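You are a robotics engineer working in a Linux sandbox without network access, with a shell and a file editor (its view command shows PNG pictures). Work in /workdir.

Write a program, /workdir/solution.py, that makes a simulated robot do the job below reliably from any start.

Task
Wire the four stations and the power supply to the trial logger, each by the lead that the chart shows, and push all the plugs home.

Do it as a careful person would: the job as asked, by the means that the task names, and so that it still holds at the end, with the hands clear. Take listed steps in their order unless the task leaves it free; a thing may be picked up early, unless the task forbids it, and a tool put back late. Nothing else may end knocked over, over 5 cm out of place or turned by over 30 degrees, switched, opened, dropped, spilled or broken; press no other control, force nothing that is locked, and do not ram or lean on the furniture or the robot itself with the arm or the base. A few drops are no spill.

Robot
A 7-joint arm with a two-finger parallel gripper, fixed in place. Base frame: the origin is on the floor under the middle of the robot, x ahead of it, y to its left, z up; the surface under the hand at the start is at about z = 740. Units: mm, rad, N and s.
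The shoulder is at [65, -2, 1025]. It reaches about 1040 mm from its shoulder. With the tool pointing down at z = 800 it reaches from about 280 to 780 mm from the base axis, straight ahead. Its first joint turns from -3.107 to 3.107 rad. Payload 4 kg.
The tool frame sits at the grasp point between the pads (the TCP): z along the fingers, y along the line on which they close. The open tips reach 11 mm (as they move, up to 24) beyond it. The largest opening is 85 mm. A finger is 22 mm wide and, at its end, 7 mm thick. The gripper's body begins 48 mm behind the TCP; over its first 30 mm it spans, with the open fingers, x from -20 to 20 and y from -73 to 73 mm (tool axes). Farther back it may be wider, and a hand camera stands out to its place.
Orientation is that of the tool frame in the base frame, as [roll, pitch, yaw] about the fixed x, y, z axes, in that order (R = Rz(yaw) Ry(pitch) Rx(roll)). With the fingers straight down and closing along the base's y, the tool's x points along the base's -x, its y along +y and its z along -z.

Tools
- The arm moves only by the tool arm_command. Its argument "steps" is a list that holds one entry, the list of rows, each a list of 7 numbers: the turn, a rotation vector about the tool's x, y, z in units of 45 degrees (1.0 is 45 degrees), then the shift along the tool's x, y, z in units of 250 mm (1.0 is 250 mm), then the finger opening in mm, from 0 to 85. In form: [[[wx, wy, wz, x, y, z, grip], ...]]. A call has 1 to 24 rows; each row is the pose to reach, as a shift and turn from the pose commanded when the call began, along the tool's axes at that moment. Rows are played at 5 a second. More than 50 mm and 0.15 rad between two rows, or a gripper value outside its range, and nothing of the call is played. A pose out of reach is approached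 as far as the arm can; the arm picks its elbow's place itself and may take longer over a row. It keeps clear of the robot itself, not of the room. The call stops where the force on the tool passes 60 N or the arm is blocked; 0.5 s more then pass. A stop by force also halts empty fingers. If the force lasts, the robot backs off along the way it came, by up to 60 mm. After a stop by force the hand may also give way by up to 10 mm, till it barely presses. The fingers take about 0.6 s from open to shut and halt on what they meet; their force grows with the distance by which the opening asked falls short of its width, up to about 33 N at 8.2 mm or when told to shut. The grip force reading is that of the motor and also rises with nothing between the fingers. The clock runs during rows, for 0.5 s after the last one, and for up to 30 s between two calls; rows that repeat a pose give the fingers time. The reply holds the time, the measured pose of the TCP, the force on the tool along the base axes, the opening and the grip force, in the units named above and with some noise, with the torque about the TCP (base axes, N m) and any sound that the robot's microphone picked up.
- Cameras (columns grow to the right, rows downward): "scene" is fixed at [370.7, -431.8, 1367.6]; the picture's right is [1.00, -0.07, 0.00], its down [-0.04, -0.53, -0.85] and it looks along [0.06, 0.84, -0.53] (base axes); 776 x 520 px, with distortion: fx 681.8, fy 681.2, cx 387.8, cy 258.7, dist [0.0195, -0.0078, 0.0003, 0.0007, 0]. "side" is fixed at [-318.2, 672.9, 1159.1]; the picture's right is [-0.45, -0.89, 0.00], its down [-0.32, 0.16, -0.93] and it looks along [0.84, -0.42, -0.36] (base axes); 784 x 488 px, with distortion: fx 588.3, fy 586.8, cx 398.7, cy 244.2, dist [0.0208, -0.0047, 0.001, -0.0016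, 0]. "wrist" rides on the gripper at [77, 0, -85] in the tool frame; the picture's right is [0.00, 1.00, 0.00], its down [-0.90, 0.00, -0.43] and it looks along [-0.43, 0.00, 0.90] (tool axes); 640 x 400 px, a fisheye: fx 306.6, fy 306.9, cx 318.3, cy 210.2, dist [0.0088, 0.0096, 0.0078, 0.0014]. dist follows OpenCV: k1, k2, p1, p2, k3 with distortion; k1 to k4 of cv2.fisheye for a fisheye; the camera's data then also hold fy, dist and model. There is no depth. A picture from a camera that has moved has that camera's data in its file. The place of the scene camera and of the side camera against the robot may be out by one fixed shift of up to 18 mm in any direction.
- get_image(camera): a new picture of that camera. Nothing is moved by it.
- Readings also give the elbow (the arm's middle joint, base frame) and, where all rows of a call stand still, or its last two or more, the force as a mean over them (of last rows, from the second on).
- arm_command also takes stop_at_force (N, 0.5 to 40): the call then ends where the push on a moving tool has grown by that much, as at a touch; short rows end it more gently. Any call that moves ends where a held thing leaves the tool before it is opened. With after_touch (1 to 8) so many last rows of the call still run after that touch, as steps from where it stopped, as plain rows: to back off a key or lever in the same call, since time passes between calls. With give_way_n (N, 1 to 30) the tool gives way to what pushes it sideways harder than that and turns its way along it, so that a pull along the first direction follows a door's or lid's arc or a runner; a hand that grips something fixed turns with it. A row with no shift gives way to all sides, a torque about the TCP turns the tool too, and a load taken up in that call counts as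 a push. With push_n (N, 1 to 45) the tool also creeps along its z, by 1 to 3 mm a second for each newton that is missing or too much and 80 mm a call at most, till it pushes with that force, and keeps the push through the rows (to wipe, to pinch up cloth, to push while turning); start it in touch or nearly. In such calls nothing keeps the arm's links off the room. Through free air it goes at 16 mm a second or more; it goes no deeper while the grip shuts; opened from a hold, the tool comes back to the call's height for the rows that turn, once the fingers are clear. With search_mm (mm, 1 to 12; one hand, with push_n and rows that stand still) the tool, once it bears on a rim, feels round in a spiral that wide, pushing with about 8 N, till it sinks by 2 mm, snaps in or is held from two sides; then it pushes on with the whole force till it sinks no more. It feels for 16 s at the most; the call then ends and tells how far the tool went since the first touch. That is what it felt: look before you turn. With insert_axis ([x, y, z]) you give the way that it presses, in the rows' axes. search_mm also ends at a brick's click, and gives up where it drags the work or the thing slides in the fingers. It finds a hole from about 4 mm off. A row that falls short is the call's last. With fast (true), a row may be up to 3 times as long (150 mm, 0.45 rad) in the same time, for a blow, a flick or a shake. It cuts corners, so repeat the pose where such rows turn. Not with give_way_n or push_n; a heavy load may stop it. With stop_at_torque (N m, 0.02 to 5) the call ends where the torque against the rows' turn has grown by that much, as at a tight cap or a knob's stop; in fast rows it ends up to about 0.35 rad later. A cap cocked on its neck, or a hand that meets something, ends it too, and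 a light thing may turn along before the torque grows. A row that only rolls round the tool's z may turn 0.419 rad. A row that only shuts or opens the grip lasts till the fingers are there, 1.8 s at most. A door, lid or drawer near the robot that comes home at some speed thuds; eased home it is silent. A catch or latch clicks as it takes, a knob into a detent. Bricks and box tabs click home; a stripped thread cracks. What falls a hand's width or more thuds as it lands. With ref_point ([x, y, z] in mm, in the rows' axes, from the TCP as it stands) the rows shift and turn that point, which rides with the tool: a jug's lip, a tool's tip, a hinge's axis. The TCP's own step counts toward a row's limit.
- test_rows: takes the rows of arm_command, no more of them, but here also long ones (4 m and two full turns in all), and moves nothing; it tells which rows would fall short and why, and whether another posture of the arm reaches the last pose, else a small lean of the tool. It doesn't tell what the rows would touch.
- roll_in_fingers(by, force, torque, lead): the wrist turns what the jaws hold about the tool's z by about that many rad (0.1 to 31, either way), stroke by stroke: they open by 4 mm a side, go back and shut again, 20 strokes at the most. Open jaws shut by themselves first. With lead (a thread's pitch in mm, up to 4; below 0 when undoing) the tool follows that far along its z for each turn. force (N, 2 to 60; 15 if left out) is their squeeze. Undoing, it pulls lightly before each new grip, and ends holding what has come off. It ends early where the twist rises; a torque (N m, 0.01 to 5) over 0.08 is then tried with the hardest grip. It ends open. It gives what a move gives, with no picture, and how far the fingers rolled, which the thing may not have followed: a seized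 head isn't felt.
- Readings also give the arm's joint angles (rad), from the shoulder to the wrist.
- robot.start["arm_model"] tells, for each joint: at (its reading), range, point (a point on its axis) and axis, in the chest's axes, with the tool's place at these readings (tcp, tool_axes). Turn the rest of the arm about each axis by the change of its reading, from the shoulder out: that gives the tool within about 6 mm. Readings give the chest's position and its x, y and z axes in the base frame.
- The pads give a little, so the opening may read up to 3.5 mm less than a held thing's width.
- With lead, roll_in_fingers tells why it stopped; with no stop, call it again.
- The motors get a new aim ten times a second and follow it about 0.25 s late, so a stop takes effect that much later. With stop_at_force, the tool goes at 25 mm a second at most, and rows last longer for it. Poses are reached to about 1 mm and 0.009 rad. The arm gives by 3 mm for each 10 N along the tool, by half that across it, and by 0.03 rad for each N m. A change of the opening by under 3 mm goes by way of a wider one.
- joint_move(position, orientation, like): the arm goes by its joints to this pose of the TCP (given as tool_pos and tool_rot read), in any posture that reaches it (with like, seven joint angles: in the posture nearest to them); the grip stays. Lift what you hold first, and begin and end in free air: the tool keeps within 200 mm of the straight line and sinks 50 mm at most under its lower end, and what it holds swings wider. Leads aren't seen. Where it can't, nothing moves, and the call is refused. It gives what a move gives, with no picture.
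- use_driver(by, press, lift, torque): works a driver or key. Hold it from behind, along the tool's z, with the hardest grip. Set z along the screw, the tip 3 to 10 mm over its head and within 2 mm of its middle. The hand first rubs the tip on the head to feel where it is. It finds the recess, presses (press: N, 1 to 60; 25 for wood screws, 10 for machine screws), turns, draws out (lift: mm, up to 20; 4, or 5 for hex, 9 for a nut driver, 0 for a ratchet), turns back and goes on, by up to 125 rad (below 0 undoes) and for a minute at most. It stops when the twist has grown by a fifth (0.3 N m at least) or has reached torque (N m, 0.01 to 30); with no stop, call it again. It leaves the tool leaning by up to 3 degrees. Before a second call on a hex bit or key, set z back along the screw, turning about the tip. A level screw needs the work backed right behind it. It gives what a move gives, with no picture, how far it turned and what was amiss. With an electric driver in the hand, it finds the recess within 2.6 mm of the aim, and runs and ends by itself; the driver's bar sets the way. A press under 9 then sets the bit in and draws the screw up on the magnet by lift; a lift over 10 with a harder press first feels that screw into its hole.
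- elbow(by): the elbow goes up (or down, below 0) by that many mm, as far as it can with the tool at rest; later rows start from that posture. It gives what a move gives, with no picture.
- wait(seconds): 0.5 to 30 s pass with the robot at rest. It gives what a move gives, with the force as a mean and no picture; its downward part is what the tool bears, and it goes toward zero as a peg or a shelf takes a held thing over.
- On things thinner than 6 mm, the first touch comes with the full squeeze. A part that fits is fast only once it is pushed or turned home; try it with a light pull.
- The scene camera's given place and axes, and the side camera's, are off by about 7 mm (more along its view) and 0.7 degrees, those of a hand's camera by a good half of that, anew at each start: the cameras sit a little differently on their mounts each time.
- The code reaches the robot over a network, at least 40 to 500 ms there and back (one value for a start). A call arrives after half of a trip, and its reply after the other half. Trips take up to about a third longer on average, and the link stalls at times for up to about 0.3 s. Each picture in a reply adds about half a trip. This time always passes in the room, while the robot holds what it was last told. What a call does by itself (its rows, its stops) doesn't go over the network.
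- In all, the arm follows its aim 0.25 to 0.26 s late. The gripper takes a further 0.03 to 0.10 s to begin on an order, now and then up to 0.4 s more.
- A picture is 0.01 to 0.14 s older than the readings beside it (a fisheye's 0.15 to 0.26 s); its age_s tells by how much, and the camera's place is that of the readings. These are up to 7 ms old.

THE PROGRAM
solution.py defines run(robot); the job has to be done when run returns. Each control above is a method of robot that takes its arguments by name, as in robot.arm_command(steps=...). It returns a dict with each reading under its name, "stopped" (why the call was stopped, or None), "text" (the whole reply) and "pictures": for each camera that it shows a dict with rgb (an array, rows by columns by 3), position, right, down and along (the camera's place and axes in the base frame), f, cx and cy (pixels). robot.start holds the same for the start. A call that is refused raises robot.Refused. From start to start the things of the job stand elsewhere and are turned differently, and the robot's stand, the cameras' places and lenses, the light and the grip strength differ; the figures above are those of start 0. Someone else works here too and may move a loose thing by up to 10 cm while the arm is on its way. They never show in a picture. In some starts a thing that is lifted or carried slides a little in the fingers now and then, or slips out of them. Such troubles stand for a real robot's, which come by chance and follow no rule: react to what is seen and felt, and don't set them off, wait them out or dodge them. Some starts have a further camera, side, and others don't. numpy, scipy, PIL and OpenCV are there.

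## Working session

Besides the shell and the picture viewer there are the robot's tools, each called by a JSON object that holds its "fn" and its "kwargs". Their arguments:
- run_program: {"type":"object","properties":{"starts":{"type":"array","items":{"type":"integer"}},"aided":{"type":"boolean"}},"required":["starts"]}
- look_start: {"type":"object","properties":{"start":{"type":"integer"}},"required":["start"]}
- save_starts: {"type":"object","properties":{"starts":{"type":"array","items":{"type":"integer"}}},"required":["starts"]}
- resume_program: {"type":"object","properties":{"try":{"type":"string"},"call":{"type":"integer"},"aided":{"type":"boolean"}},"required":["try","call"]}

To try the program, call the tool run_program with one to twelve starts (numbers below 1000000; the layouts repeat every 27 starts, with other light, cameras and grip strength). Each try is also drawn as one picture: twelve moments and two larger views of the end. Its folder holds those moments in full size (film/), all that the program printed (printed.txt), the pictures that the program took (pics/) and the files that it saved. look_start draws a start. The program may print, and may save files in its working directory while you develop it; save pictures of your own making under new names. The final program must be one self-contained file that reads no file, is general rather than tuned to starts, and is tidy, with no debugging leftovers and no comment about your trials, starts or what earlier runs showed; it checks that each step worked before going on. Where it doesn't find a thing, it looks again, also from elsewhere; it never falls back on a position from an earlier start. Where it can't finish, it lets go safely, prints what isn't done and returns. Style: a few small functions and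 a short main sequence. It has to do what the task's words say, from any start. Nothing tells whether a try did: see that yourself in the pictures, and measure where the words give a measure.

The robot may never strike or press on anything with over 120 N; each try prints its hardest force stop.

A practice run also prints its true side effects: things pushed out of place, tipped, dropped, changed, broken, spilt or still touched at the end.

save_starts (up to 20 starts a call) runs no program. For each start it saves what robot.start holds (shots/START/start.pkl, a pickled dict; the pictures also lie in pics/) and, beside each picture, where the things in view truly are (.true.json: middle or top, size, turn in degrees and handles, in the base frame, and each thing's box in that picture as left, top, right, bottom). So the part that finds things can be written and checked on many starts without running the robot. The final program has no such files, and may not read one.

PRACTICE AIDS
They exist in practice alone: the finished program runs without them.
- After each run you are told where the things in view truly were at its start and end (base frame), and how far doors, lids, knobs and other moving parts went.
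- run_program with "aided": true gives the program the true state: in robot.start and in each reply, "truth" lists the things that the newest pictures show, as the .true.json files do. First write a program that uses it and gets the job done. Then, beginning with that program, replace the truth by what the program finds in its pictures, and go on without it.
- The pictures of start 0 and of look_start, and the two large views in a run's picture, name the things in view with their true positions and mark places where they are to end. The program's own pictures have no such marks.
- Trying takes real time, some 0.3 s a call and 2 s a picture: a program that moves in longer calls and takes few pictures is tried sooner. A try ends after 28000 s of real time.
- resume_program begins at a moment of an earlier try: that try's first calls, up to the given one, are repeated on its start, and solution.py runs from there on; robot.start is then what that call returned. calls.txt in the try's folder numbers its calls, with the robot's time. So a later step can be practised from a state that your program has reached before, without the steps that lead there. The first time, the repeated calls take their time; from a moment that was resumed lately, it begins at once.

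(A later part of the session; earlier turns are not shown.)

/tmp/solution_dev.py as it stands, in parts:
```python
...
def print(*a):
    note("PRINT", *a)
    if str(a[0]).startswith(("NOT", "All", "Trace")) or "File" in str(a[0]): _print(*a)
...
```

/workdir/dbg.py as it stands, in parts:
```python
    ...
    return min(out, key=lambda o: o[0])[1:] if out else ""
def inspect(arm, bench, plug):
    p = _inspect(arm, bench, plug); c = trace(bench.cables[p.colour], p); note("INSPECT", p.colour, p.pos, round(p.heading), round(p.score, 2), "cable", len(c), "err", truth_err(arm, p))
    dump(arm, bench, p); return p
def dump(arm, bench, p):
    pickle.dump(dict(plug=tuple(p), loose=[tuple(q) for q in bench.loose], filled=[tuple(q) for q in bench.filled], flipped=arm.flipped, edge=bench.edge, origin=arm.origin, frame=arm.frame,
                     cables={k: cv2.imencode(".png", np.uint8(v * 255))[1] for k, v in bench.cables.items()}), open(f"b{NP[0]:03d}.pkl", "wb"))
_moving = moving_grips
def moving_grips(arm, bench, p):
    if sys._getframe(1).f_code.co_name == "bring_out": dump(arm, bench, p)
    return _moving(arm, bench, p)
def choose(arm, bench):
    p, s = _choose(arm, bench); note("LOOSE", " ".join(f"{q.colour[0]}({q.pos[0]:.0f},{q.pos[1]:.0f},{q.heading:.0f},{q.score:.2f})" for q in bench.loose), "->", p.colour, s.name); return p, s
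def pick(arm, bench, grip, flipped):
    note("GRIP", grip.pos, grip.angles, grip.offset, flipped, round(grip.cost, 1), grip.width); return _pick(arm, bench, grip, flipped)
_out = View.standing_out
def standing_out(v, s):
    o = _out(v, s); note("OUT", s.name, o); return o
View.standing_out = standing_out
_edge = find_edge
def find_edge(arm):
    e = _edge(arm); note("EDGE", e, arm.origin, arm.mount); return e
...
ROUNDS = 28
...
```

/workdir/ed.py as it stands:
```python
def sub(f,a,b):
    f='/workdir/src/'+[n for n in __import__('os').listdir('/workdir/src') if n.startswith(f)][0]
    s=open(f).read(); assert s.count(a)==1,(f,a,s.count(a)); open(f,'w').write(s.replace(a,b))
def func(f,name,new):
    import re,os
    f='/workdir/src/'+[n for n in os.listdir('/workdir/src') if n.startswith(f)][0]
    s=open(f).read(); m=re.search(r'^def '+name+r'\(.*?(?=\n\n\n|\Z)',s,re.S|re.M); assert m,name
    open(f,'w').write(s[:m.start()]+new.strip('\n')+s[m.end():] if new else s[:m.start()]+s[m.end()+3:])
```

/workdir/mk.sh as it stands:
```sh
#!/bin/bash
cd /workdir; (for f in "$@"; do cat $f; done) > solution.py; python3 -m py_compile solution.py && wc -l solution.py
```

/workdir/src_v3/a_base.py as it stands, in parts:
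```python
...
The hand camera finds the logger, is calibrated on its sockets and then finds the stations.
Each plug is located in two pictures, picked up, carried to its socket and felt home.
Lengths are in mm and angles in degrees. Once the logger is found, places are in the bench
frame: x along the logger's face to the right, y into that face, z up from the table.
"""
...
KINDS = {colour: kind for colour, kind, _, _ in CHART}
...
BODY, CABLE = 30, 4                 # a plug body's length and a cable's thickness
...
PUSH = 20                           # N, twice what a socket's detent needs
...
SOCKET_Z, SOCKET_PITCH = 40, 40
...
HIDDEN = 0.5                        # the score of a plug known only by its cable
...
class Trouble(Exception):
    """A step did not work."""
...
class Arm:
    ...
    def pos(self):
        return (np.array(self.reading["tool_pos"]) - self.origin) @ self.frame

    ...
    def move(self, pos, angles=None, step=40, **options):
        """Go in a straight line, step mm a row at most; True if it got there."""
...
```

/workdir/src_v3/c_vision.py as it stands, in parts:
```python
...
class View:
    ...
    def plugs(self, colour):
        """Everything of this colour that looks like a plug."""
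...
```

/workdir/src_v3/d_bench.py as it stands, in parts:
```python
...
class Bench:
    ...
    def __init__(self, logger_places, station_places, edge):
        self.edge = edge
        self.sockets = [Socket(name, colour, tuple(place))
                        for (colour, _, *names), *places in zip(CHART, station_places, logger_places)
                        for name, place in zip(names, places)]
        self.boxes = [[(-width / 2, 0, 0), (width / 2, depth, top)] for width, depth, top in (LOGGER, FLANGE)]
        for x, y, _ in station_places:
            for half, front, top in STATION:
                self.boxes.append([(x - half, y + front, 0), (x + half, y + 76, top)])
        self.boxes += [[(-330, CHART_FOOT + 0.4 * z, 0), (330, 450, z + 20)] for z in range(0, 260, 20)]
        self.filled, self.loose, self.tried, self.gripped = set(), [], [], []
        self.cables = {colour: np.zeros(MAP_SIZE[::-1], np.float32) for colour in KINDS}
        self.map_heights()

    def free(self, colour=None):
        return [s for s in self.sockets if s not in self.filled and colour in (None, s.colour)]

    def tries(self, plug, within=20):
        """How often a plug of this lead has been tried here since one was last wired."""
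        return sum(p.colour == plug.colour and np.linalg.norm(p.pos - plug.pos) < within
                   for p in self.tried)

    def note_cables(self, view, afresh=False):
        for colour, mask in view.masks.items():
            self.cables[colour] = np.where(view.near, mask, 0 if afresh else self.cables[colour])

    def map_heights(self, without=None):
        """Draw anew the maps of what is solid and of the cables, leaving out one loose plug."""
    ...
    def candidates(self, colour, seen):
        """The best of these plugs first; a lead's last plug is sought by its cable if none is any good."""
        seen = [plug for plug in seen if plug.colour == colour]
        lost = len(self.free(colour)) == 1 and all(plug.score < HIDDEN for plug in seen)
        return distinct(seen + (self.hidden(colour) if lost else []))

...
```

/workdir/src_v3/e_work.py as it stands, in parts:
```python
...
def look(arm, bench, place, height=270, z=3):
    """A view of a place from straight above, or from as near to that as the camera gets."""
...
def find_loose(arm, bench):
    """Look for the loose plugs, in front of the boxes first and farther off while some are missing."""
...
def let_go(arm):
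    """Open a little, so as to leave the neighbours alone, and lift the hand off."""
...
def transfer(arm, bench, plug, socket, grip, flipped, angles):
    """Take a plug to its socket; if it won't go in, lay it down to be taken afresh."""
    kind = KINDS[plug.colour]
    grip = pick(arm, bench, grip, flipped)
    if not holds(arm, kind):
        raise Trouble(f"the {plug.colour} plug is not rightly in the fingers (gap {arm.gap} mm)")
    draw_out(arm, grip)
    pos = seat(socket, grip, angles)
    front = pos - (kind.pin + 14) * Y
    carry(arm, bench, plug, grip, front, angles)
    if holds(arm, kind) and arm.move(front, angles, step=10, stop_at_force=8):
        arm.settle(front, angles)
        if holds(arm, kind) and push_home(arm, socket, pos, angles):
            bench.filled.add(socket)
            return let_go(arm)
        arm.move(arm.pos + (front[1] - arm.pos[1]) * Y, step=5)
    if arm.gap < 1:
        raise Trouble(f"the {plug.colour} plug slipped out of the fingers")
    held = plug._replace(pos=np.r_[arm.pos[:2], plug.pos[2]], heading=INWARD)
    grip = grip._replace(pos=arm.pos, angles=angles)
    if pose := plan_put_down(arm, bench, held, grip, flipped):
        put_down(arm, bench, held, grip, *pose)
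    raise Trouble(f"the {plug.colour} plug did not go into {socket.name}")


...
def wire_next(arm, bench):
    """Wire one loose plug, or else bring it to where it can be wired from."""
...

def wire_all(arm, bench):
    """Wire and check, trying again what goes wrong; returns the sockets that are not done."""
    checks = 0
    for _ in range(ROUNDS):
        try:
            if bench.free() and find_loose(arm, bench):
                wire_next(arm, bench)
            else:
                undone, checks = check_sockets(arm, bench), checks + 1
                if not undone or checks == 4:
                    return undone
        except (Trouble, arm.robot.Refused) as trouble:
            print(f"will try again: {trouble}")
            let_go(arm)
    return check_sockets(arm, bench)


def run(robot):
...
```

View /workdir/view/a.png

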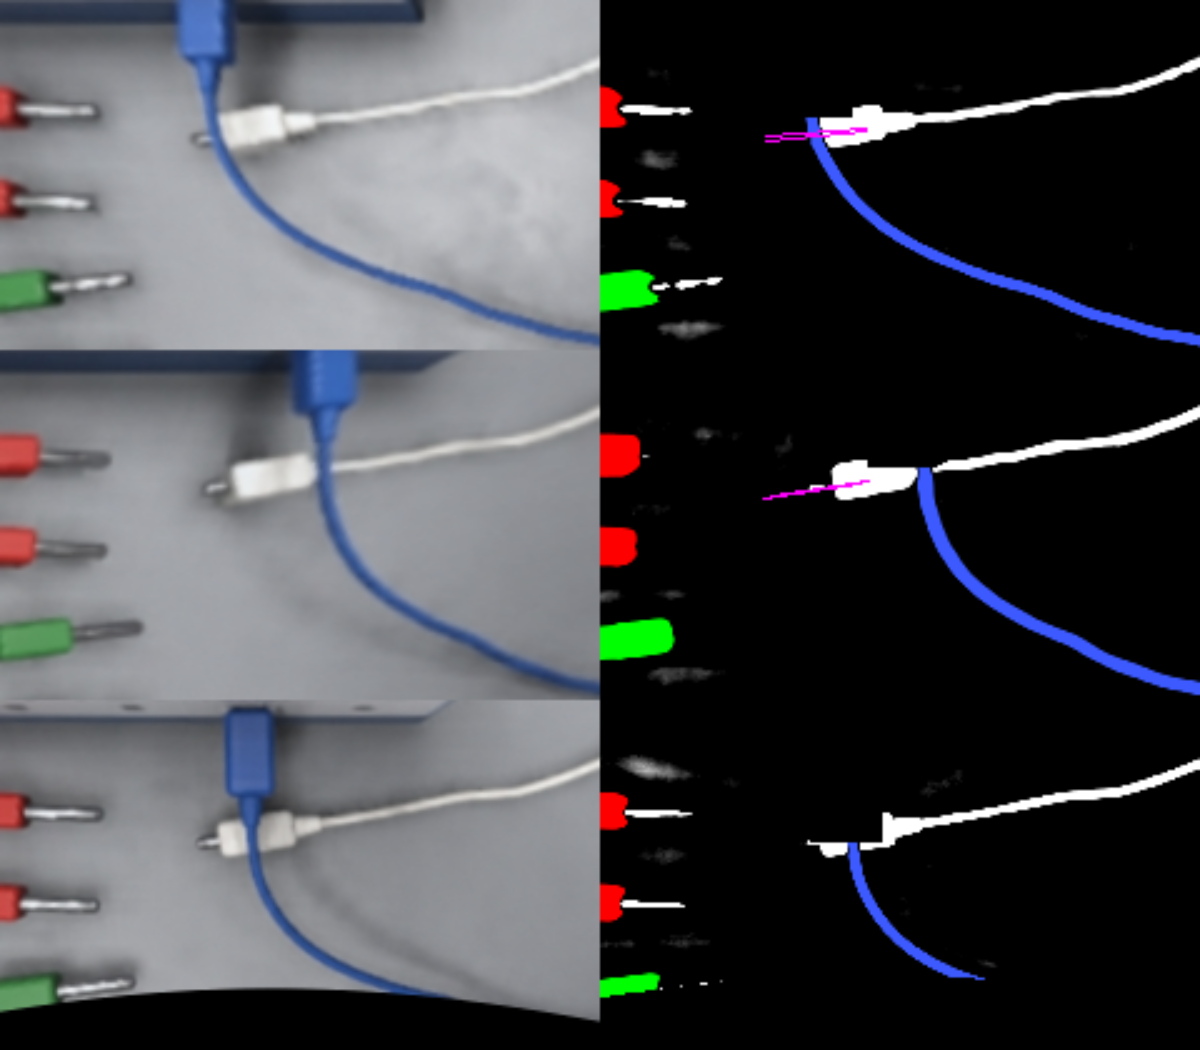

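```bash
cd /workdir && grep -h 'set_grip<let_go<transfer' runs/019*/log.txt runs/020*/log.txt | python3 -c "
import sys,re,collections,numpy as np
D=collections.defaultdict(list)
for l in sys.stdin:
    p,a,F=[np.array(x.split(),float) for x in re.search(r' p\[(.*?)\] a\[(.*?)\] F\[(.*?)\]',l).groups()]
    D[int(round(p[0]/40)*40) if abs(p[0])<100 else int(round(p[0],-2))].append((round(a[1]),round(a[2]),round(p[1]),round(p[2])))
for k in sorted(D): print(k,len(D[k]),'rolls',collections.Counter(int(round(r/3)*3) for _,r,_,_ in D[k]).most_common(),'tilts',sorted({t for t,*_ in D[k]}),'y',min(d[2] for d in D[k]),max(d[2] for d in D[k]),'z',min(d[3] for d in D[k]),max(d[3] for d in D[k]))
"; grep -h -A4 'push_again' runs/020_start323/log.txt | cut -c1-220 | head -20
```

```text
-300 24 rolls [(0, 24)] tilts [8, 12, 14, 15, 18, 22] y 42 49 z 59 66
-200 24 rolls [(0, 23), (18, 1)] tilts [2, 8, 14, 15, 18, 20, 22] y 34 51 z 57 64
-80 24 rolls [(0, 23), (-3, 1)] tilts [8, 14, 15, 22] y -26 -18 z 60 67
-40 24 rolls [(0, 24)] tilts [2, 8, 11, 14, 15, 21] y -24 -16 z 58 66
0 24 rolls [(0, 24)] tilts [8, 14, 15, 19] y -27 -18 z 59 65
40 24 rolls [(0, 14), (-3, 7), (3, 3)] tilts [9, 10, 12, 13, 14, 15] y -25 -19 z 61 66
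80 24 rolls [(0, 14), (-3, 10)] tilts [5, 6, 7, 11, 12, 13, 14, 15] y -27 -16 z 60 66
200 24 rolls [(0, 19), (9, 4), (18, 1)] tilts [8, 12, 14, 15, 16] y 41 51 z 58 67
300 24 rolls [(0, 16), (-3, 6), (3, 2)] tilts [5, 7, 11, 12, 13, 14, 15] y 35 49 z 61 65
400 24 rolls [(9, 7), (-3, 6), (0, 6), (15, 2), (18, 2), (6, 1)] tilts [6, 8, 11, 12, 13, 14, 15] y 39 50 z 56 67
move<pick<pick<push_again t664 p[299.7  42.4  74.5] a[89.9 14.8 -0. ] F[ 0.1  0.4 -0.2] gap 23.7 q[-0.1  1.3 -1.2  0.7 -2.1 -1.3  0.3]   
move<pick<pick<push_again t666 p[300.1  42.3  58.6] a[90.  15.2  0.4] F[ 0.2 -0.2  0.5] gap 23.7 q[-0.1  1.4 -1.2  0.7 -2.  -1.2  0.2]   
set_grip<pick<pick<push_again t667 p[299.8  42.3  59. ] a[90.1 15.2  0.3] F[-0.2 -0.5 -0.1] gap 17.1 q[-0.1  1.4 -1.2  0.7 -2.  -1.2  0.3]   
move<push_again<check_sockets<wire_all t669 p[299.7  46.3  57.8] a[90.2 14.4 -0.1] F[-0.4  1.6 -0.1] gap 16.7 q[-0.1  1.4 -1.2  0.7 -2.1 -1.3  0.3]   stopped in row 6: the force on the tool changed by as much as was aske
set_grip<let_go<push_again<check_sockets t671 p[299.7  45.7  59.1] a[89.7 15.2 -0.1] F[ 0.2  0.3 -0.4] gap 24.1 q[-0.1  1.4 -1.2  0.7 -2.1 -1.2  0.3]   
move<let_go<push_again<check_sockets t673 p[299.1  44.8 104.6] a[89.7 15.2 -0.1] F[-0.3 -0.   0.5] gap 24.1 q[-0.1  1.3 -1.2  0.7 -2.1 -1.3  0.3]   
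move<go<travel<look t676 p[272.   -8.2 184.1] a[145.3  -0.1   0.2] F[ 0.4  0.6 -0.4] gap 84.9 q[ 0.1  1.2 -1.2  0.4 -2.  -1.8  1.3]   
SHOT 54 look<check_sockets<wire_all
OUT POWER -3.27380468271578
move<go<travel<look t679 p[223.7  24.8 185.6] a[179.8   0.1   0.1] F[-0.1 -0.1  0.4] gap 84.9 q[ 0.2  1.3 -1.2  0.3 -2.  -1.8  1.9]   
```

```bash
cd /workdir && python3 - <<'E'
from ed import *
sub('d','self.filled, self.loose, self.tried, self.gripped = set(), [], [], []',
 'self.filled = {}        # for each wired socket, the grip and wrist with which its plug went home\n        self.loose, self.tried, self.gripped = [], [], []')
func('e','inspect','''
def inspect(arm, bench, plug):
    """Look at a plug from straight above, for its exact place and what lies round it."""
    for _ in range(3):
        view = look(arm, bench, plug.pos)
        bench.note_cables(view)
        seen = [p for p in bench.candidates(plug.colour, view.plugs(plug.colour))
                if np.linalg.norm(p.pos - plug.pos) < 120]
        if not seen and bench.tries(plug) < 2:
            break
        covered = plug._replace(score=HIDDEN)       # it keeps showing from the side, but not from above
        exact = max(seen, default=covered, key=lambda p: p.score - np.linalg.norm(p.pos - plug.pos) / 60)
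        others = [p for p in bench.loose if p is not plug and np.linalg.norm(p.pos - exact.pos) > 13]
        bench.loose = [exact, *others]
        if np.linalg.norm(exact.pos - plug.pos) < 15:
            bench.map_heights(without=exact)
            return exact
        plug = exact
    raise Trouble(f"the {plug.colour} plug is not where it was seen")
''')
sub('e','''            bench.filled.add(socket)
''','''            home = np.array([arm.pos[0], pos[1], arm.pos[2]])
            bench.filled[socket] = grip._replace(pos=home, angles=angles), flipped
''')
func('e','push_again','''
def measure_plugs(arm, bench):
    """How far the plug in each wired socket stands out, as seen from above."""
    outs = {}
    for socket in sorted(bench.filled, key=lambda s: -s.pos[0]):
        if not -3 < outs.get(socket, np.inf) < 1:
            view = look(arm, bench, socket.pos - 45 * Y, z=SOCKET_Z)
            outs |= {s: view.standing_out(s) for s in bench.filled
                     if abs(s.pos[0] - socket.pos[0]) < 90 and not -3 < outs.get(s, np.inf) < 1}
    usual = np.clip(np.median([*outs.values(), 0]), -2, 2)
    return {socket: out - usual for socket, out in outs.items()}


def press(arm, bench, socket, out):
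    """Take a wired plug as it was held before and push it home; its socket counts as free if it is gone."""
    grip, flipped = bench.filled[socket]
    out = out if 0 < out < KINDS[socket.colour].pin else 0
    with contextlib.suppress(Trouble):
        pick(arm, bench, grip._replace(pos=grip.pos - out * Y), flipped)
        if arm.gap > CABLE + 2:
            arm.move(arm.pos + (out + 20) * Y, step=3, stop_at_force=PUSH)
        else:
            del bench.filled[socket]
    let_go(arm)
''')
func('e','check_sockets','''
def press_all(arm, bench):
    """Undo what tugs on the cables have done to the plugs; returns the sockets then not seen home."""
    outs = measure_plugs(arm, bench)
    for _ in range(3):
        for socket in sorted(outs, key=lambda s: s.pos[0]):
            press(arm, bench, socket, outs[socket])
        outs = {socket: out for socket, out in measure_plugs(arm, bench).items() if out > 2.2}
        if not outs:
            break
    return [socket for socket in bench.sockets if socket in outs or socket not in bench.filled]
''')
func('e','wire_all','''
def wire_all(arm, bench):
    """Wire, press and check, trying again what goes wrong; returns the sockets that are not done."""
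    checks = 0
    for _ in range(ROUNDS):
        try:
            if bench.free() and find_loose(arm, bench):
                wire_next(arm, bench)
            else:
                undone, checks = press_all(arm, bench), checks + 1
                if not bench.free() or checks == 3:
                    return undone
        except (Trouble, arm.robot.Refused) as trouble:
            print(f"will try again: {trouble}")
            let_go(arm)
    return press_all(arm, bench)
''')
sub('a','Each plug is located in two pictures, picked up, carried to its socket and felt home.\n','Each plug is located in two pictures, picked up, carried to its socket and felt home.\nAt the end all plugs are pressed once more and looked at.\n')
E
./mk.sh src/*.py dbg.py; awk 'length>110' src/*.py; cat sm.py | head -40
```

```text
1210 solution.py
import sys,re
# summary of a run's log: sm.py RUN [t0 t1 for full lines]
def lines(run):
    t=0; shot=0
    for l in open(run+'/log.txt').read().split('\n'):
        m=re.search(r' t(\d+) p\[',l)
        if m: t=int(m[1])
        if l.startswith('SHOT'): shot=int(l.split()[1])
        yield t,shot,re.sub(r'\[\s+','[',re.sub(r'  +',' ',l)).replace('array','')
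if len(sys.argv)>2 and sys.argv[2][0].isdigit():
    for t,shot,l in lines(sys.argv[1]):
        if float(sys.argv[2])<=t<=float(sys.argv[3]): print(re.sub(r' q\[[^]]*\]','',re.sub(r'<(wire_next|wire_all|transfer|pick_plug)','',l)).replace('pick<pick','pick').replace('stopped in row','STOP').replace('the force on the tool changed by as much as was asked','force')[:150])
else:
    for run in sys.argv[1:]:
        print('==',run[5:],end=' '); cur=''
        for t,shot,l in lines(run):
            if l.startswith('LOOSE'): c,n=l.split('-> ')[1].split(' ',1); short=c[0]+(n[0] if n[0] in 'TRFP' else 'l'); cur=f'{t}s {short}'; g=''
            elif l.startswith('INSPECT'): p=re.findall(r'\[([^]]*)\]',l)[0].split(); cur+=f" #{shot}({float(p[0]):.0f},{float(p[1]):.0f},{','.join(l.split('] ')[1].split()[:2])})"
            elif l.startswith('GRIP'): a=re.findall(r'\[([^]]*)\]',l); g=' '.join(a[1].split()[1:]).replace('. ',',').replace('.',''); L=abs(float(a[2].split()[0])); cur+=f' G{g}'+(f' L{L:.0f}' if L>3 else '')
            elif l.startswith('PRINT'):
                if 'is home' in l: print(short+(f'[{g}]' if g!='15,0' else ''),end=' '); cur=''
                else: print('\n  ',cur,'=>',l[6:].replace('will try again: the ','').replace(' plug','')[:70],end=' '); cur=''
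            elif l.startswith('OUT') and not -3.6<float(l.split()[-1])<0.9: print('OUT',l[4:18],f'#{shot}',end=' ')
        print(f'{t}s')
```

```bash
cd /workdir && python3 - <<'E'
from ed import *
sub('e','checks == 3','checks == 4')
E
./mk.sh src/*.py dbg.py
```

```text
1210 solution.py
```

{"fn": "run_program", "kwargs": {"starts": [368,351,371,359,352,354,356,357,358,362,363,364], "aided": false}}

```text
start 368: the program ran to its end; ended at 1000 s after 415 calls; force stops 0; side effects: none; picture: runs/023_start368/film.png
truly, at the start (base frame, mm): red lead middle [334.0, 405.0, 743.0]; red plug middle [427.0, 281.0, 747.0], turned -144.0 degrees; red plug middle [458.0, 300.0, 747.0], turned -137.0 degrees; yellow lead middle [319.0, 533.0, 742.0]; yellow plug middle [419.0, 409.0, 747.0], turned -135.0 degrees; yellow plug middle [444.0, 435.0, 747.0], turned -135.0 degrees; green lead middle [290.0, 395.0, 743.0]; green plug middle [354.0, 243.0, 747.0], turned -150.0 degrees; green plug middle [380.0, 270.0, 747.0], turned -156.0 degrees; blue lead middle [575.0, 24.0, 743.0]; blue plug middle [468.0, 122.0, 746.0], turned 40.0 degrees; blue plug middle [490.0, 150.0, 746.0], turned 36.0 degrees; white lead middle [620.0, 36.0, 743.0]; white plug middle [539.0, 161.0, 747.0], turned 33.0 degrees; white plug middle [571.0, 175.0, 747.0], turned 26.0 degrees
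truly, at the end (base frame, mm): red lead middle [333.0, 348.0, 757.0]; red plug middle [380.0, 528.0, 780.0], turned -44.0 degrees; red plug middle [492.0, 322.0, 780.0], turned -44.0 degrees; yellow lead middle [365.0, 288.0, 756.0]; yellow plug middle [520.0, 293.0, 780.0], turned -45.0 degrees; yellow plug middle [450.0, 457.0, 780.0], turned -45.0 degrees; green lead middle [547.0, 110.0, 757.0]; green plug middle [737.0, 171.0, 780.0], turned -44.0 degrees; green plug middle [548.0, 265.0, 780.0], turned -45.0 degrees; blue lead middle [661.0, 88.0, 765.0]; blue plug middle [569.0, 230.0, 780.0], turned -45.0 degrees; blue plug middle [800.0, 93.0, 780.0], turned -45.0 degrees; white lead middle [680.0, 25.0, 757.0]; white plug middle [597.0, 201.0, 780.0], turned -45.0 degrees; white plug middle [871.0, 22.0, 780.0], turned -44.0 degrees; wiring chart middle [765.0, 549.0, 873.0], turned -61.0 degrees
All ten plugs are home.

start 351: the program ran to its end; ended at 1094 s after 400 calls; force stops 0; side effects: none; picture: runs/023_start351/film.png
truly, at the start (base frame, mm): red lead middle [260.0, 497.0, 742.0]; red plug middle [349.0, 365.0, 747.0], turned -139.0 degrees; red plug middle [376.0, 389.0, 747.0], turned -139.0 degrees; yellow lead middle [234.0, 637.0, 742.0]; yellow plug middle [310.0, 498.0, 747.0], turned -145.0 degrees; yellow plug middle [340.0, 519.0, 747.0], turned -145.0 degrees; green lead middle [186.0, 429.0, 742.0]; green plug middle [297.0, 315.0, 747.0], turned -129.0 degrees; green plug middle [320.0, 343.0, 747.0], turned -129.0 degrees; blue lead middle [474.0, 123.0, 742.0]; blue plug middle [362.0, 221.0, 746.0], turned 42.0 degrees; blue plug middle [389.0, 245.0, 746.0], turned 41.0 degrees; white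 lead middle [677.0, 163.0, 742.0]; white plug middle [558.0, 240.0, 747.0], turned 64.0 degrees; white plug middle [573.0, 272.0, 747.0], turned 64.0 degrees
truly, at the end (base frame, mm): red lead middle [231.0, 458.0, 757.0]; red plug middle [274.0, 634.0, 780.0], turned -45.0 degrees; red plug middle [385.0, 428.0, 780.0], turned -45.0 degrees; yellow lead middle [259.0, 394.0, 756.0]; yellow plug middle [414.0, 400.0, 780.0], turned -45.0 degrees; yellow plug middle [344.0, 563.0, 780.0], turned -45.0 degrees; green lead middle [450.0, 206.0, 759.0]; green plug middle [631.0, 277.0, 780.0], turned -45.0 degrees; green plug middle [442.0, 371.0, 780.0], turned -45.0 degrees; blue lead middle [564.0, 200.0, 767.0]; blue plug middle [463.0, 335.0, 780.0], turned -45.0 degrees; blue plug middle [694.0, 199.0, 780.0], turned -45.0 degrees; white lead middle [556.0, 128.0, 757.0]; white plug middle [491.0, 307.0, 780.0], turned -44.0 degrees; white plug middle [765.0, 128.0, 780.0], turned -45.0 degrees; wiring chart middle [705.0, 558.0, 873.0], turned -52.0 degrees
All ten plugs are home.

start 371: the program ran to its end; ended at 1665 s after 674 calls; force stops 0; side effects: none; picture: runs/023_start371/film.png
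truly, at the start (base frame, mm): red lead middle [296.0, 458.0, 744.0]; red plug middle [419.0, 365.0, 747.0], turned -118.0 degrees; red plug middle [444.0, 391.0, 747.0], turned -119.0 degrees; yellow lead middle [312.0, 602.0, 742.0]; yellow plug middle [409.0, 476.0, 747.0], turned -136.0 degrees; yellow plug middle [435.0, 501.0, 747.0], turned -136.0 degrees; green lead middle [324.0, 460.0, 745.0]; green plug middle [357.0, 311.0, 747.0], turned -154.0 degrees; green plug middle [404.0, 317.0, 747.0], turned -145.0 degrees; blue lead middle [671.0, 84.0, 742.0]; blue plug middle [540.0, 155.0, 746.0], turned 54.0 degrees; blue plug middle [561.0, 184.0, 746.0], turned 54.0 degrees; white lead middle [716.0, 142.0, 742.0]; white plug middle [617.0, 253.0, 747.0], turned 35.0 degrees; white plug middle [647.0, 273.0, 747.0], turned 35.0 degrees
truly, at the end (base frame, mm): red lead middle [289.0, 457.0, 767.0]; red plug middle [382.0, 426.0, 750.0], turned 55.0 degrees; red plug middle [344.0, 634.0, 780.0], turned -45.0 degrees; yellow lead middle [335.0, 408.0, 754.0]; yellow plug middle [415.0, 564.0, 780.0], turned -45.0 degrees; yellow plug middle [484.0, 400.0, 780.0], turned -46.0 degrees; green lead middle [488.0, 262.0, 761.0]; green plug middle [701.0, 277.0, 780.0], turned -46.0 degrees; green plug middle [513.0, 371.0, 780.0], turned -45.0 degrees; blue lead middle [571.0, 166.0, 757.0]; blue plug middle [533.0, 336.0, 780.0], turned -45.0 degrees; blue plug middle [765.0, 199.0, 780.0], turned -45.0 degrees; white lead middle [625.0, 137.0, 759.0]; white plug middle [562.0, 307.0, 779.0], turned -45.0 degrees; white plug middle [836.0, 128.0, 780.0], turned -45.0 degrees; wiring chart middle [657.0, 657.0, 873.0], turned -50.0 degrees
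NOT DONE: no plug is seen home in CH 1

start 359: the program ran to its end; ended at 909 s after 377 calls; force stops 0; side effects: none; picture: runs/023_start359/film.png
truly, at the start (base frame, mm): red lead middle [298.0, 385.0, 742.0]; red plug middle [392.0, 257.0, 747.0], turned -137.0 degrees; red plug middle [419.0, 281.0, 747.0], turned -137.0 degrees; yellow lead middle [248.0, 533.0, 742.0]; yellow plug middle [330.0, 397.0, 747.0], turned -142.0 degrees; yellow plug middle [358.0, 419.0, 747.0], turned -142.0 degrees; green lead middle [242.0, 306.0, 742.0]; green plug middle [355.0, 193.0, 747.0], turned -128.0 degrees; green plug middle [377.0, 222.0, 747.0], turned -128.0 degrees; blue lead middle [541.0, 15.0, 742.0]; blue plug middle [423.0, 105.0, 746.0], turned 46.0 degrees; blue plug middle [448.0, 131.0, 746.0], turned 46.0 degrees; white lead middle [600.0, 127.0, 742.0]; white plug middle [461.0, 179.0, 747.0], turned 62.0 degrees; white plug middle [478.0, 211.0, 747.0], turned 62.0 degrees
truly, at the end (base frame, mm): red lead middle [266.0, 352.0, 756.0]; red plug middle [309.0, 528.0, 780.0], turned -45.0 degrees; red plug middle [421.0, 322.0, 780.0], turned -45.0 degrees; yellow lead middle [295.0, 288.0, 755.0]; yellow plug middle [449.0, 293.0, 780.0], turned -45.0 degrees; yellow plug middle [380.0, 458.0, 780.0], turned -45.0 degrees; green lead middle [487.0, 99.0, 757.0]; green plug middle [666.0, 171.0, 780.0], turned -45.0 degrees; green plug middle [477.0, 265.0, 780.0], turned -45.0 degrees; blue lead middle [535.0, 60.0, 756.0]; blue plug middle [498.0, 229.0, 780.0], turned -45.0 degrees; blue plug middle [729.0, 93.0, 780.0], turned -45.0 degrees; white lead middle [653.0, 68.0, 757.0]; white plug middle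 [800.0, 22.0, 780.0], turned -45.0 degrees; white plug middle [527.0, 201.0, 780.0], turned -45.0 degrees; wiring chart middle [623.0, 563.0, 873.0], turned -55.0 degrees
All ten plugs are home.

start 352: the program ran to its end; ended at 1226 s after 442 calls; force stops 0; side effects: none; picture: runs/023_start352/film.png
truly, at the start (base frame, mm): red lead middle [226.0, 508.0, 743.0]; red plug middle [327.0, 390.0, 747.0], turned -136.0 degrees; red plug middle [354.0, 408.0, 747.0], turned -134.0 degrees; yellow lead middle [227.0, 642.0, 742.0]; yellow plug middle [304.0, 503.0, 747.0], turned -145.0 degrees; yellow plug middle [333.0, 523.0, 747.0], turned -145.0 degrees; green lead middle [220.0, 445.0, 743.0]; green plug middle [301.0, 306.0, 747.0], turned -145.0 degrees; green plug middle [327.0, 331.0, 747.0], turned -136.0 degrees; blue lead middle [548.0, 95.0, 742.0]; blue plug middle [421.0, 173.0, 746.0], turned 51.0 degrees; blue plug middle [444.0, 201.0, 746.0], turned 51.0 degrees; white lead middle [526.0, 199.0, 742.0]; white plug middle [387.0, 250.0, 747.0], turned 63.0 degrees; white plug middle [403.0, 282.0, 747.0], turned 63.0 degrees
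truly, at the end (base frame, mm): red lead middle [216.0, 447.0, 755.0]; red plug middle [385.0, 428.0, 780.0], turned -45.0 degrees; red plug middle [274.0, 634.0, 780.0], turned -45.0 degrees; yellow lead middle [260.0, 392.0, 756.0]; yellow plug middle [413.0, 400.0, 780.0], turned -45.0 degrees; yellow plug middle [344.0, 564.0, 780.0], turned -45.0 degrees; green lead middle [434.0, 233.0, 756.0]; green plug middle [631.0, 277.0, 780.0], turned -45.0 degrees; green plug middle [442.0, 371.0, 780.0], turned -45.0 degrees; blue lead middle [503.0, 164.0, 755.0]; blue plug middle [462.0, 335.0, 779.0], turned -45.0 degrees; blue plug middle [694.0, 199.0, 780.0], turned -45.0 degrees; white lead middle [558.0, 127.0, 757.0]; white plug middle [491.0, 307.0, 780.0], turned -44.0 degrees; white plug middle [765.0, 128.0, 780.0], turned -44.0 degrees; wiring chart middle [602.0, 686.0, 873.0], turned -54.0 degrees
All ten plugs are home.

start 354: the program ran to its end; ended at 1042 s after 377 calls; force stops 0; side effects: none; picture: runs/023_start354/film.png
truly, at the start (base frame, mm): red lead middle [335.0, 449.0, 753.0]; red plug middle [418.0, 313.0, 747.0], turned 145.0 degrees; red plug middle [446.0, 338.0, 747.0], turned 157.0 degrees; yellow lead middle [246.0, 539.0, 743.0]; yellow plug middle [359.0, 466.0, 747.0], turned -106.0 degrees; yellow plug middle [408.0, 472.0, 747.0], turned -119.0 degrees; green lead middle [307.0, 356.0, 742.0]; green plug middle [381.0, 214.0, 747.0], turned -147.0 degrees; green plug middle [409.0, 236.0, 747.0], turned -147.0 degrees; blue lead middle [628.0, -27.0, 742.0]; blue plug middle [537.0, 91.0, 746.0], turned 31.0 degrees; blue plug middle [568.0, 109.0, 746.0], turned 31.0 degrees; white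 lead middle [613.0, 114.0, 742.0]; white plug middle [476.0, 170.0, 747.0], turned 60.0 degrees; white plug middle [494.0, 201.0, 747.0], turned 60.0 degrees
truly, at the end (base frame, mm): red lead middle [313.0, 400.0, 760.0]; red plug middle [344.0, 564.0, 780.0], turned 133.0 degrees; red plug middle [456.0, 357.0, 780.0], turned -46.0 degrees; yellow lead middle [323.0, 333.0, 757.0]; yellow plug middle [484.0, 329.0, 780.0], turned -45.0 degrees; yellow plug middle [415.0, 493.0, 780.0], turned -46.0 degrees; green lead middle [538.0, 126.0, 757.0]; green plug middle [701.0, 206.0, 780.0], turned -45.0 degrees; green plug middle [513.0, 300.0, 780.0], turned -44.0 degrees; blue lead middle [582.0, 104.0, 759.0]; blue plug middle [534.0, 265.0, 780.0], turned -44.0 degrees; blue plug middle [765.0, 128.0, 780.0], turned -45.0 degrees; white lead middle [623.0, 57.0, 756.0]; white plug middle [562.0, 237.0, 780.0], turned -46.0 degrees; white plug middle [836.0, 58.0, 780.0], turned -45.0 degrees; wiring chart middle [670.0, 551.0, 873.0], turned -45.0 degrees
All ten plugs are home.

start 356: the program ran to its end; ended at 1015 s after 414 calls; force stops 0; side effects: none; picture: runs/023_start356/film.png
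truly, at the start (base frame, mm): red lead middle [370.0, 466.0, 742.0]; red plug middle [455.0, 331.0, 747.0], turned -141.0 degrees; red plug middle [483.0, 353.0, 747.0], turned -141.0 degrees; yellow lead middle [349.0, 606.0, 742.0]; yellow plug middle [424.0, 465.0, 747.0], turned -145.0 degrees; yellow plug middle [453.0, 486.0, 747.0], turned -145.0 degrees; green lead middle [321.0, 418.0, 742.0]; green plug middle [394.0, 276.0, 747.0], turned -146.0 degrees; green plug middle [424.0, 296.0, 747.0], turned -146.0 degrees; blue lead middle [604.0, 61.0, 744.0]; blue plug middle [487.0, 163.0, 746.0], turned 48.0 degrees; blue plug middle [519.0, 171.0, 746.0], turned 52.0 degrees; white lead middle [591.0, 125.0, 742.0]; white plug middle [509.0, 249.0, 747.0], turned 26.0 degrees; white plug middle [543.0, 264.0, 747.0], turned 29.0 degrees
truly, at the end (base frame, mm): red lead middle [337.0, 423.0, 757.0]; red plug middle [380.0, 599.0, 780.0], turned -45.0 degrees; red plug middle [491.0, 393.0, 780.0], turned -46.0 degrees; yellow lead middle [365.0, 359.0, 756.0]; yellow plug middle [520.0, 364.0, 780.0], turned -45.0 degrees; yellow plug middle [450.0, 528.0, 780.0], turned -45.0 degrees; green lead middle [558.0, 169.0, 759.0]; green plug middle [737.0, 242.0, 780.0], turned -46.0 degrees; green plug middle [548.0, 336.0, 780.0], turned -44.0 degrees; blue lead middle [606.0, 130.0, 757.0]; blue plug middle [569.0, 300.0, 780.0], turned -45.0 degrees; blue plug middle [800.0, 163.0, 780.0], turned -45.0 degrees; white lead middle [688.0, 103.0, 762.0]; white plug middle [597.0, 272.0, 780.0], turned -45.0 degrees; white plug middle [871.0, 93.0, 780.0], turned -44.0 degrees; wiring chart middle [782.0, 602.0, 873.0], turned -46.0 degrees
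All ten plugs are home.

start 357: the program ran to its end; ended at 962 s after 404 calls; force stops 0; side effects: none; picture: runs/023_start357/film.png
truly, at the start (base frame, mm): red lead middle [388.0, 362.0, 742.0]; red plug middle [488.0, 242.0, 747.0], turned -140.0 degrees; red plug middle [516.0, 265.0, 747.0], turned -140.0 degrees; yellow lead middle [308.0, 513.0, 742.0]; yellow plug middle [411.0, 392.0, 747.0], turned -133.0 degrees; yellow plug middle [436.0, 418.0, 747.0], turned -133.0 degrees; green lead middle [259.0, 339.0, 742.0]; green plug middle [378.0, 233.0, 747.0], turned -125.0 degrees; green plug middle [399.0, 262.0, 747.0], turned -125.0 degrees; blue lead middle [594.0, 72.0, 742.0]; blue plug middle [469.0, 139.0, 746.0], turned 69.0 degrees; blue plug middle [482.0, 173.0, 746.0], turned 69.0 degrees; white lead middle [699.0, 41.0, 742.0]; white plug middle [583.0, 134.0, 747.0], turned 44.0 degrees; white plug middle [608.0, 159.0, 747.0], turned 44.0 degrees
truly, at the end (base frame, mm): red lead middle [333.0, 329.0, 757.0]; red plug middle [491.0, 322.0, 780.0], turned -45.0 degrees; red plug middle [380.0, 528.0, 780.0], turned -45.0 degrees; yellow lead middle [360.0, 297.0, 757.0]; yellow plug middle [520.0, 294.0, 780.0], turned -45.0 degrees; yellow plug middle [450.0, 457.0, 780.0], turned -45.0 degrees; green lead middle [558.0, 98.0, 758.0]; green plug middle [737.0, 171.0, 780.0], turned -44.0 degrees; green plug middle [548.0, 265.0, 780.0], turned -45.0 degrees; blue lead middle [671.0, 94.0, 766.0]; blue plug middle [569.0, 229.0, 780.0], turned -45.0 degrees; blue plug middle [800.0, 93.0, 780.0], turned -45.0 degrees; white lead middle [661.0, 22.0, 757.0]; white plug middle [597.0, 201.0,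 780.0], turned -45.0 degrees; white plug middle [871.0, 22.0, 780.0], turned -45.0 degrees; two-way radio middle [506.0, 930.0, 832.0], turned -35.0 degrees
All ten plugs are home.

start 358: the program ran to its end; ended at 830 s after 364 calls; force stops 0; side effects: none; picture: runs/023_start358/film.png
truly, at the start (base frame, mm): red lead middle [395.0, 323.0, 742.0]; red plug middle [504.0, 207.0, 747.0], turned -130.0 degrees; red plug middle [528.0, 235.0, 747.0], turned -130.0 degrees; yellow lead middle [519.0, 398.0, 742.0]; yellow plug middle [626.0, 379.0, 747.0], turned -147.0 degrees; yellow plug middle [656.0, 399.0, 747.0], turned -147.0 degrees; green lead middle [304.0, 288.0, 742.0]; green plug middle [421.0, 180.0, 747.0], turned -126.0 degrees; green plug middle [442.0, 209.0, 747.0], turned -126.0 degrees; blue lead middle [690.0, -42.0, 743.0]; blue plug middle [555.0, 37.0, 746.0], turned 56.0 degrees; blue plug middle [586.0, 51.0, 746.0], turned 57.0 degrees; white lead middle [680.0, 24.0, 743.0]; white plug middle [581.0, 139.0, 747.0], turned 37.0 degrees; white plug middle [613.0, 152.0, 747.0], turned 36.0 degrees
truly, at the end (base frame, mm): red lead middle [365.0, 296.0, 754.0]; red plug middle [527.0, 286.0, 780.0], turned -45.0 degrees; red plug middle [415.0, 493.0, 780.0], turned -45.0 degrees; yellow lead middle [495.0, 258.0, 756.0]; yellow plug middle [555.0, 258.0, 780.0], turned -45.0 degrees; yellow plug middle [486.0, 422.0, 780.0], turned -45.0 degrees; green lead middle [593.0, 64.0, 758.0]; green plug middle [772.0, 136.0, 780.0], turned -45.0 degrees; green plug middle [583.0, 230.0, 780.0], turned -45.0 degrees; blue lead middle [711.0, 55.0, 770.0]; blue plug middle [604.0, 194.0, 780.0],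 turned -45.0 degrees; blue plug middle [835.0, 58.0, 780.0], turned -46.0 degrees; white lead middle [718.0, 13.0, 764.0]; white plug middle [906.0, -13.0, 780.0], turned -45.0 degrees; white plug middle [633.0, 166.0, 780.0], turned -44.0 degrees; wiring chart middle [810.0, 503.0, 873.0], turned -44.0 degrees
All ten plugs are home.

start 362: the program ran to its end; ended at 1097 s after 437 calls; force stops 0; side effects: none; picture: runs/023_start362/film.png
truly, at the start (base frame, mm): red lead middle [303.0, 349.0, 752.0]; red plug middle [414.0, 238.0, 747.0], turned -153.0 degrees; red plug middle [443.0, 270.0, 747.0], turned -145.0 degrees; yellow lead middle [222.0, 510.0, 742.0]; yellow plug middle [340.0, 404.0, 747.0], turned -125.0 degrees; yellow plug middle [361.0, 433.0, 747.0], turned -125.0 degrees; green lead middle [247.0, 340.0, 743.0]; green plug middle [333.0, 205.0, 747.0], turned -138.0 degrees; green plug middle [358.0, 229.0, 747.0], turned -135.0 degrees; blue lead middle [635.0, 6.0, 743.0]; blue plug middle [492.0, 45.0, 746.0], turned 68.0 degrees; blue plug middle [505.0, 74.0, 746.0], turned 62.0 degrees; white lead middle [671.0, 44.0, 743.0]; white plug middle [540.0, 110.0, 747.0], turned 58.0 degrees; white plug middle [556.0, 142.0, 747.0], turned 54.0 degrees
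truly, at the end (base frame, mm): red lead middle [341.0, 335.0, 763.0]; red plug middle [421.0, 322.0, 780.0], turned 135.0 degrees; red plug middle [309.0, 528.0, 780.0], turned 135.0 degrees; yellow lead middle [298.0, 366.0, 760.0]; yellow plug middle [449.0, 293.0, 780.0], turned -45.0 degrees; yellow plug middle [380.0, 457.0, 780.0], turned -45.0 degrees; green lead middle [461.0, 138.0, 758.0]; green plug middle [666.0, 171.0, 780.0], turned -45.0 degrees; green plug middle [477.0, 265.0, 780.0], turned -45.0 degrees; blue lead middle [546.0, 57.0, 757.0]; blue plug middle [498.0, 229.0, 780.0], turned -44.0 degrees; blue plug middle [730.0, 93.0, 780.0], turned -45.0 degrees; white lead middle [587.0, 22.0, 757.0]; white plug middle [527.0, 201.0, 780.0], turned -45.0 degrees; white plug middle [800.0, 22.0, 780.0], turned -44.0 degrees; wiring chart middle [656.0, 529.0, 873.0], turned -55.0 degrees
All ten plugs are home.

start 363: the program ran to its end; ended at 1121 s after 443 calls; force stops 0; side effects: none; picture: runs/023_start363/film.png
truly, at the start (base frame, mm): red lead middle [337.0, 435.0, 743.0]; red plug middle [418.0, 299.0, 747.0], turned -143.0 degrees; red plug middle [447.0, 320.0, 747.0], turned -143.0 degrees; yellow lead middle [237.0, 573.0, 742.0]; yellow plug middle [340.0, 451.0, 747.0], turned -133.0 degrees; yellow plug middle [365.0, 478.0, 747.0], turned -133.0 degrees; green lead middle [277.0, 413.0, 742.0]; green plug middle [333.0, 264.0, 747.0], turned -153.0 degrees; green plug middle [365.0, 280.0, 747.0], turned -153.0 degrees; blue lead middle [592.0, 27.0, 742.0]; blue plug middle [493.0, 138.0, 746.0], turned 35.0 degrees; blue plug middle [522.0, 158.0, 746.0], turned 35.0 degrees; white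 lead middle [584.0, 135.0, 742.0]; white plug middle [478.0, 242.0, 747.0], turned 24.0 degrees; white plug middle [511.0, 257.0, 747.0], turned 24.0 degrees; wiring chart middle [602.0, 596.0, 873.0], turned -51.0 degrees
truly, at the end (base frame, mm): red lead middle [304.0, 476.0, 759.0]; red plug middle [421.0, 393.0, 780.0], turned -45.0 degrees; red plug middle [309.0, 599.0, 780.0], turned -46.0 degrees; yellow lead middle [286.0, 374.0, 755.0]; yellow plug middle [449.0, 364.0, 780.0], turned -45.0 degrees; yellow plug middle [380.0, 528.0, 780.0], turned -45.0 degrees; green lead middle [487.0, 170.0, 758.0]; green plug middle [666.0, 242.0, 780.0], turned -44.0 degrees; green plug middle [477.0, 336.0, 780.0], turned -45.0 degrees; blue lead middle [536.0, 130.0, 758.0]; blue plug middle [498.0, 300.0, 780.0], turned -44.0 degrees; blue plug middle [729.0, 164.0, 780.0], turned -45.0 degrees; white lead middle [610.0, 117.0, 760.0]; white plug middle [800.0, 93.0, 780.0], turned -44.0 degrees; white plug middle [526.0, 272.0, 780.0], turned -45.0 degrees; wiring chart middle [602.0, 596.0, 873.0], turned -51.0 degrees
All ten plugs are home.

start 364: the program ran to its end; ended at 901 s after 405 calls; force stops 0; side effects: none; picture: runs/023_start364/film.png
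truly, at the start (base frame, mm): red lead middle [326.0, 491.0, 742.0]; red plug middle [426.0, 371.0, 747.0], turned -141.0 degrees; red plug middle [454.0, 393.0, 747.0], turned -141.0 degrees; yellow lead middle [309.0, 647.0, 742.0]; yellow plug middle [372.0, 508.0, 747.0], turned -161.0 degrees; yellow plug middle [406.0, 520.0, 747.0], turned -161.0 degrees; green lead middle [263.0, 400.0, 742.0]; green plug middle [383.0, 296.0, 747.0], turned -124.0 degrees; green plug middle [403.0, 326.0, 747.0], turned -124.0 degrees; blue lead middle [578.0, 99.0, 742.0]; blue plug middle [468.0, 201.0, 746.0], turned 41.0 degrees; blue plug middle [497.0, 222.0, 746.0], turned 41.0 degrees; white lead middle [644.0, 125.0, 742.0]; white plug middle [548.0, 239.0, 747.0], turned 35.0 degrees; white plug middle [578.0, 258.0, 747.0], turned 29.0 degrees
truly, at the end (base frame, mm): red lead middle [301.0, 459.0, 757.0]; red plug middle [344.0, 634.0, 780.0], turned -45.0 degrees; red plug middle [456.0, 428.0, 780.0], turned -46.0 degrees; yellow lead middle [337.0, 385.0, 756.0]; yellow plug middle [484.0, 400.0, 780.0], turned -45.0 degrees; yellow plug middle [415.0, 563.0, 780.0], turned -45.0 degrees; green lead middle [522.0, 205.0, 758.0]; green plug middle [701.0, 277.0, 780.0], turned -45.0 degrees; green plug middle [513.0, 371.0, 780.0], turned -45.0 degrees; blue lead middle [571.0, 167.0, 758.0]; blue plug middle [534.0, 335.0, 780.0], turned -45.0 degrees; blue plug middle [765.0, 199.0, 780.0], turned -45.0 degrees; white lead middle [626.0, 128.0, 757.0]; white plug middle [562.0, 307.0, 780.0], turned -45.0 degrees; white plug middle [836.0, 128.0, 780.0], turned -44.0 degrees; wiring chart middle [697.0, 673.0, 873.0], turned -60.0 degrees
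All ten plugs are home.
```

```bash
cd /workdir; python3 sm.py runs/023*
```

```text
== 023_start351 wl[15,7] 
   117s wP #16(148,43,153,0.93) G8,19 => white is not rightly in the fingers (gap 15.9 mm) 
   155s wP #19(147,41,153,0.93) G10,0 L43 => white brought into the open wP[15,7] bl bR[8,0] gF[15,-7] gl[15,-7] rT[15,-7] rl[15,7] yl[15,-7] 
   680s yR #48(-144,78,70,0.86) G2,0 L49 => yellow brought into the open yR[15,7] Traceback (most recent call last):
  File "/workdir/sm.py", line 19, in <module>
    elif l.startswith('GRIP'): a=re.findall(r'\[([^]]*)\]',l); g=' '.join(a[1].split()[1:]).replace('. ',',').replace('.',''); L=abs(float(a[2].split()[0])); cur+=f' G{g}'+(f' L{L:.0f}' if L>3 else '')
                                                                                                                                           ~^^^
IndexError: list index out of range
```

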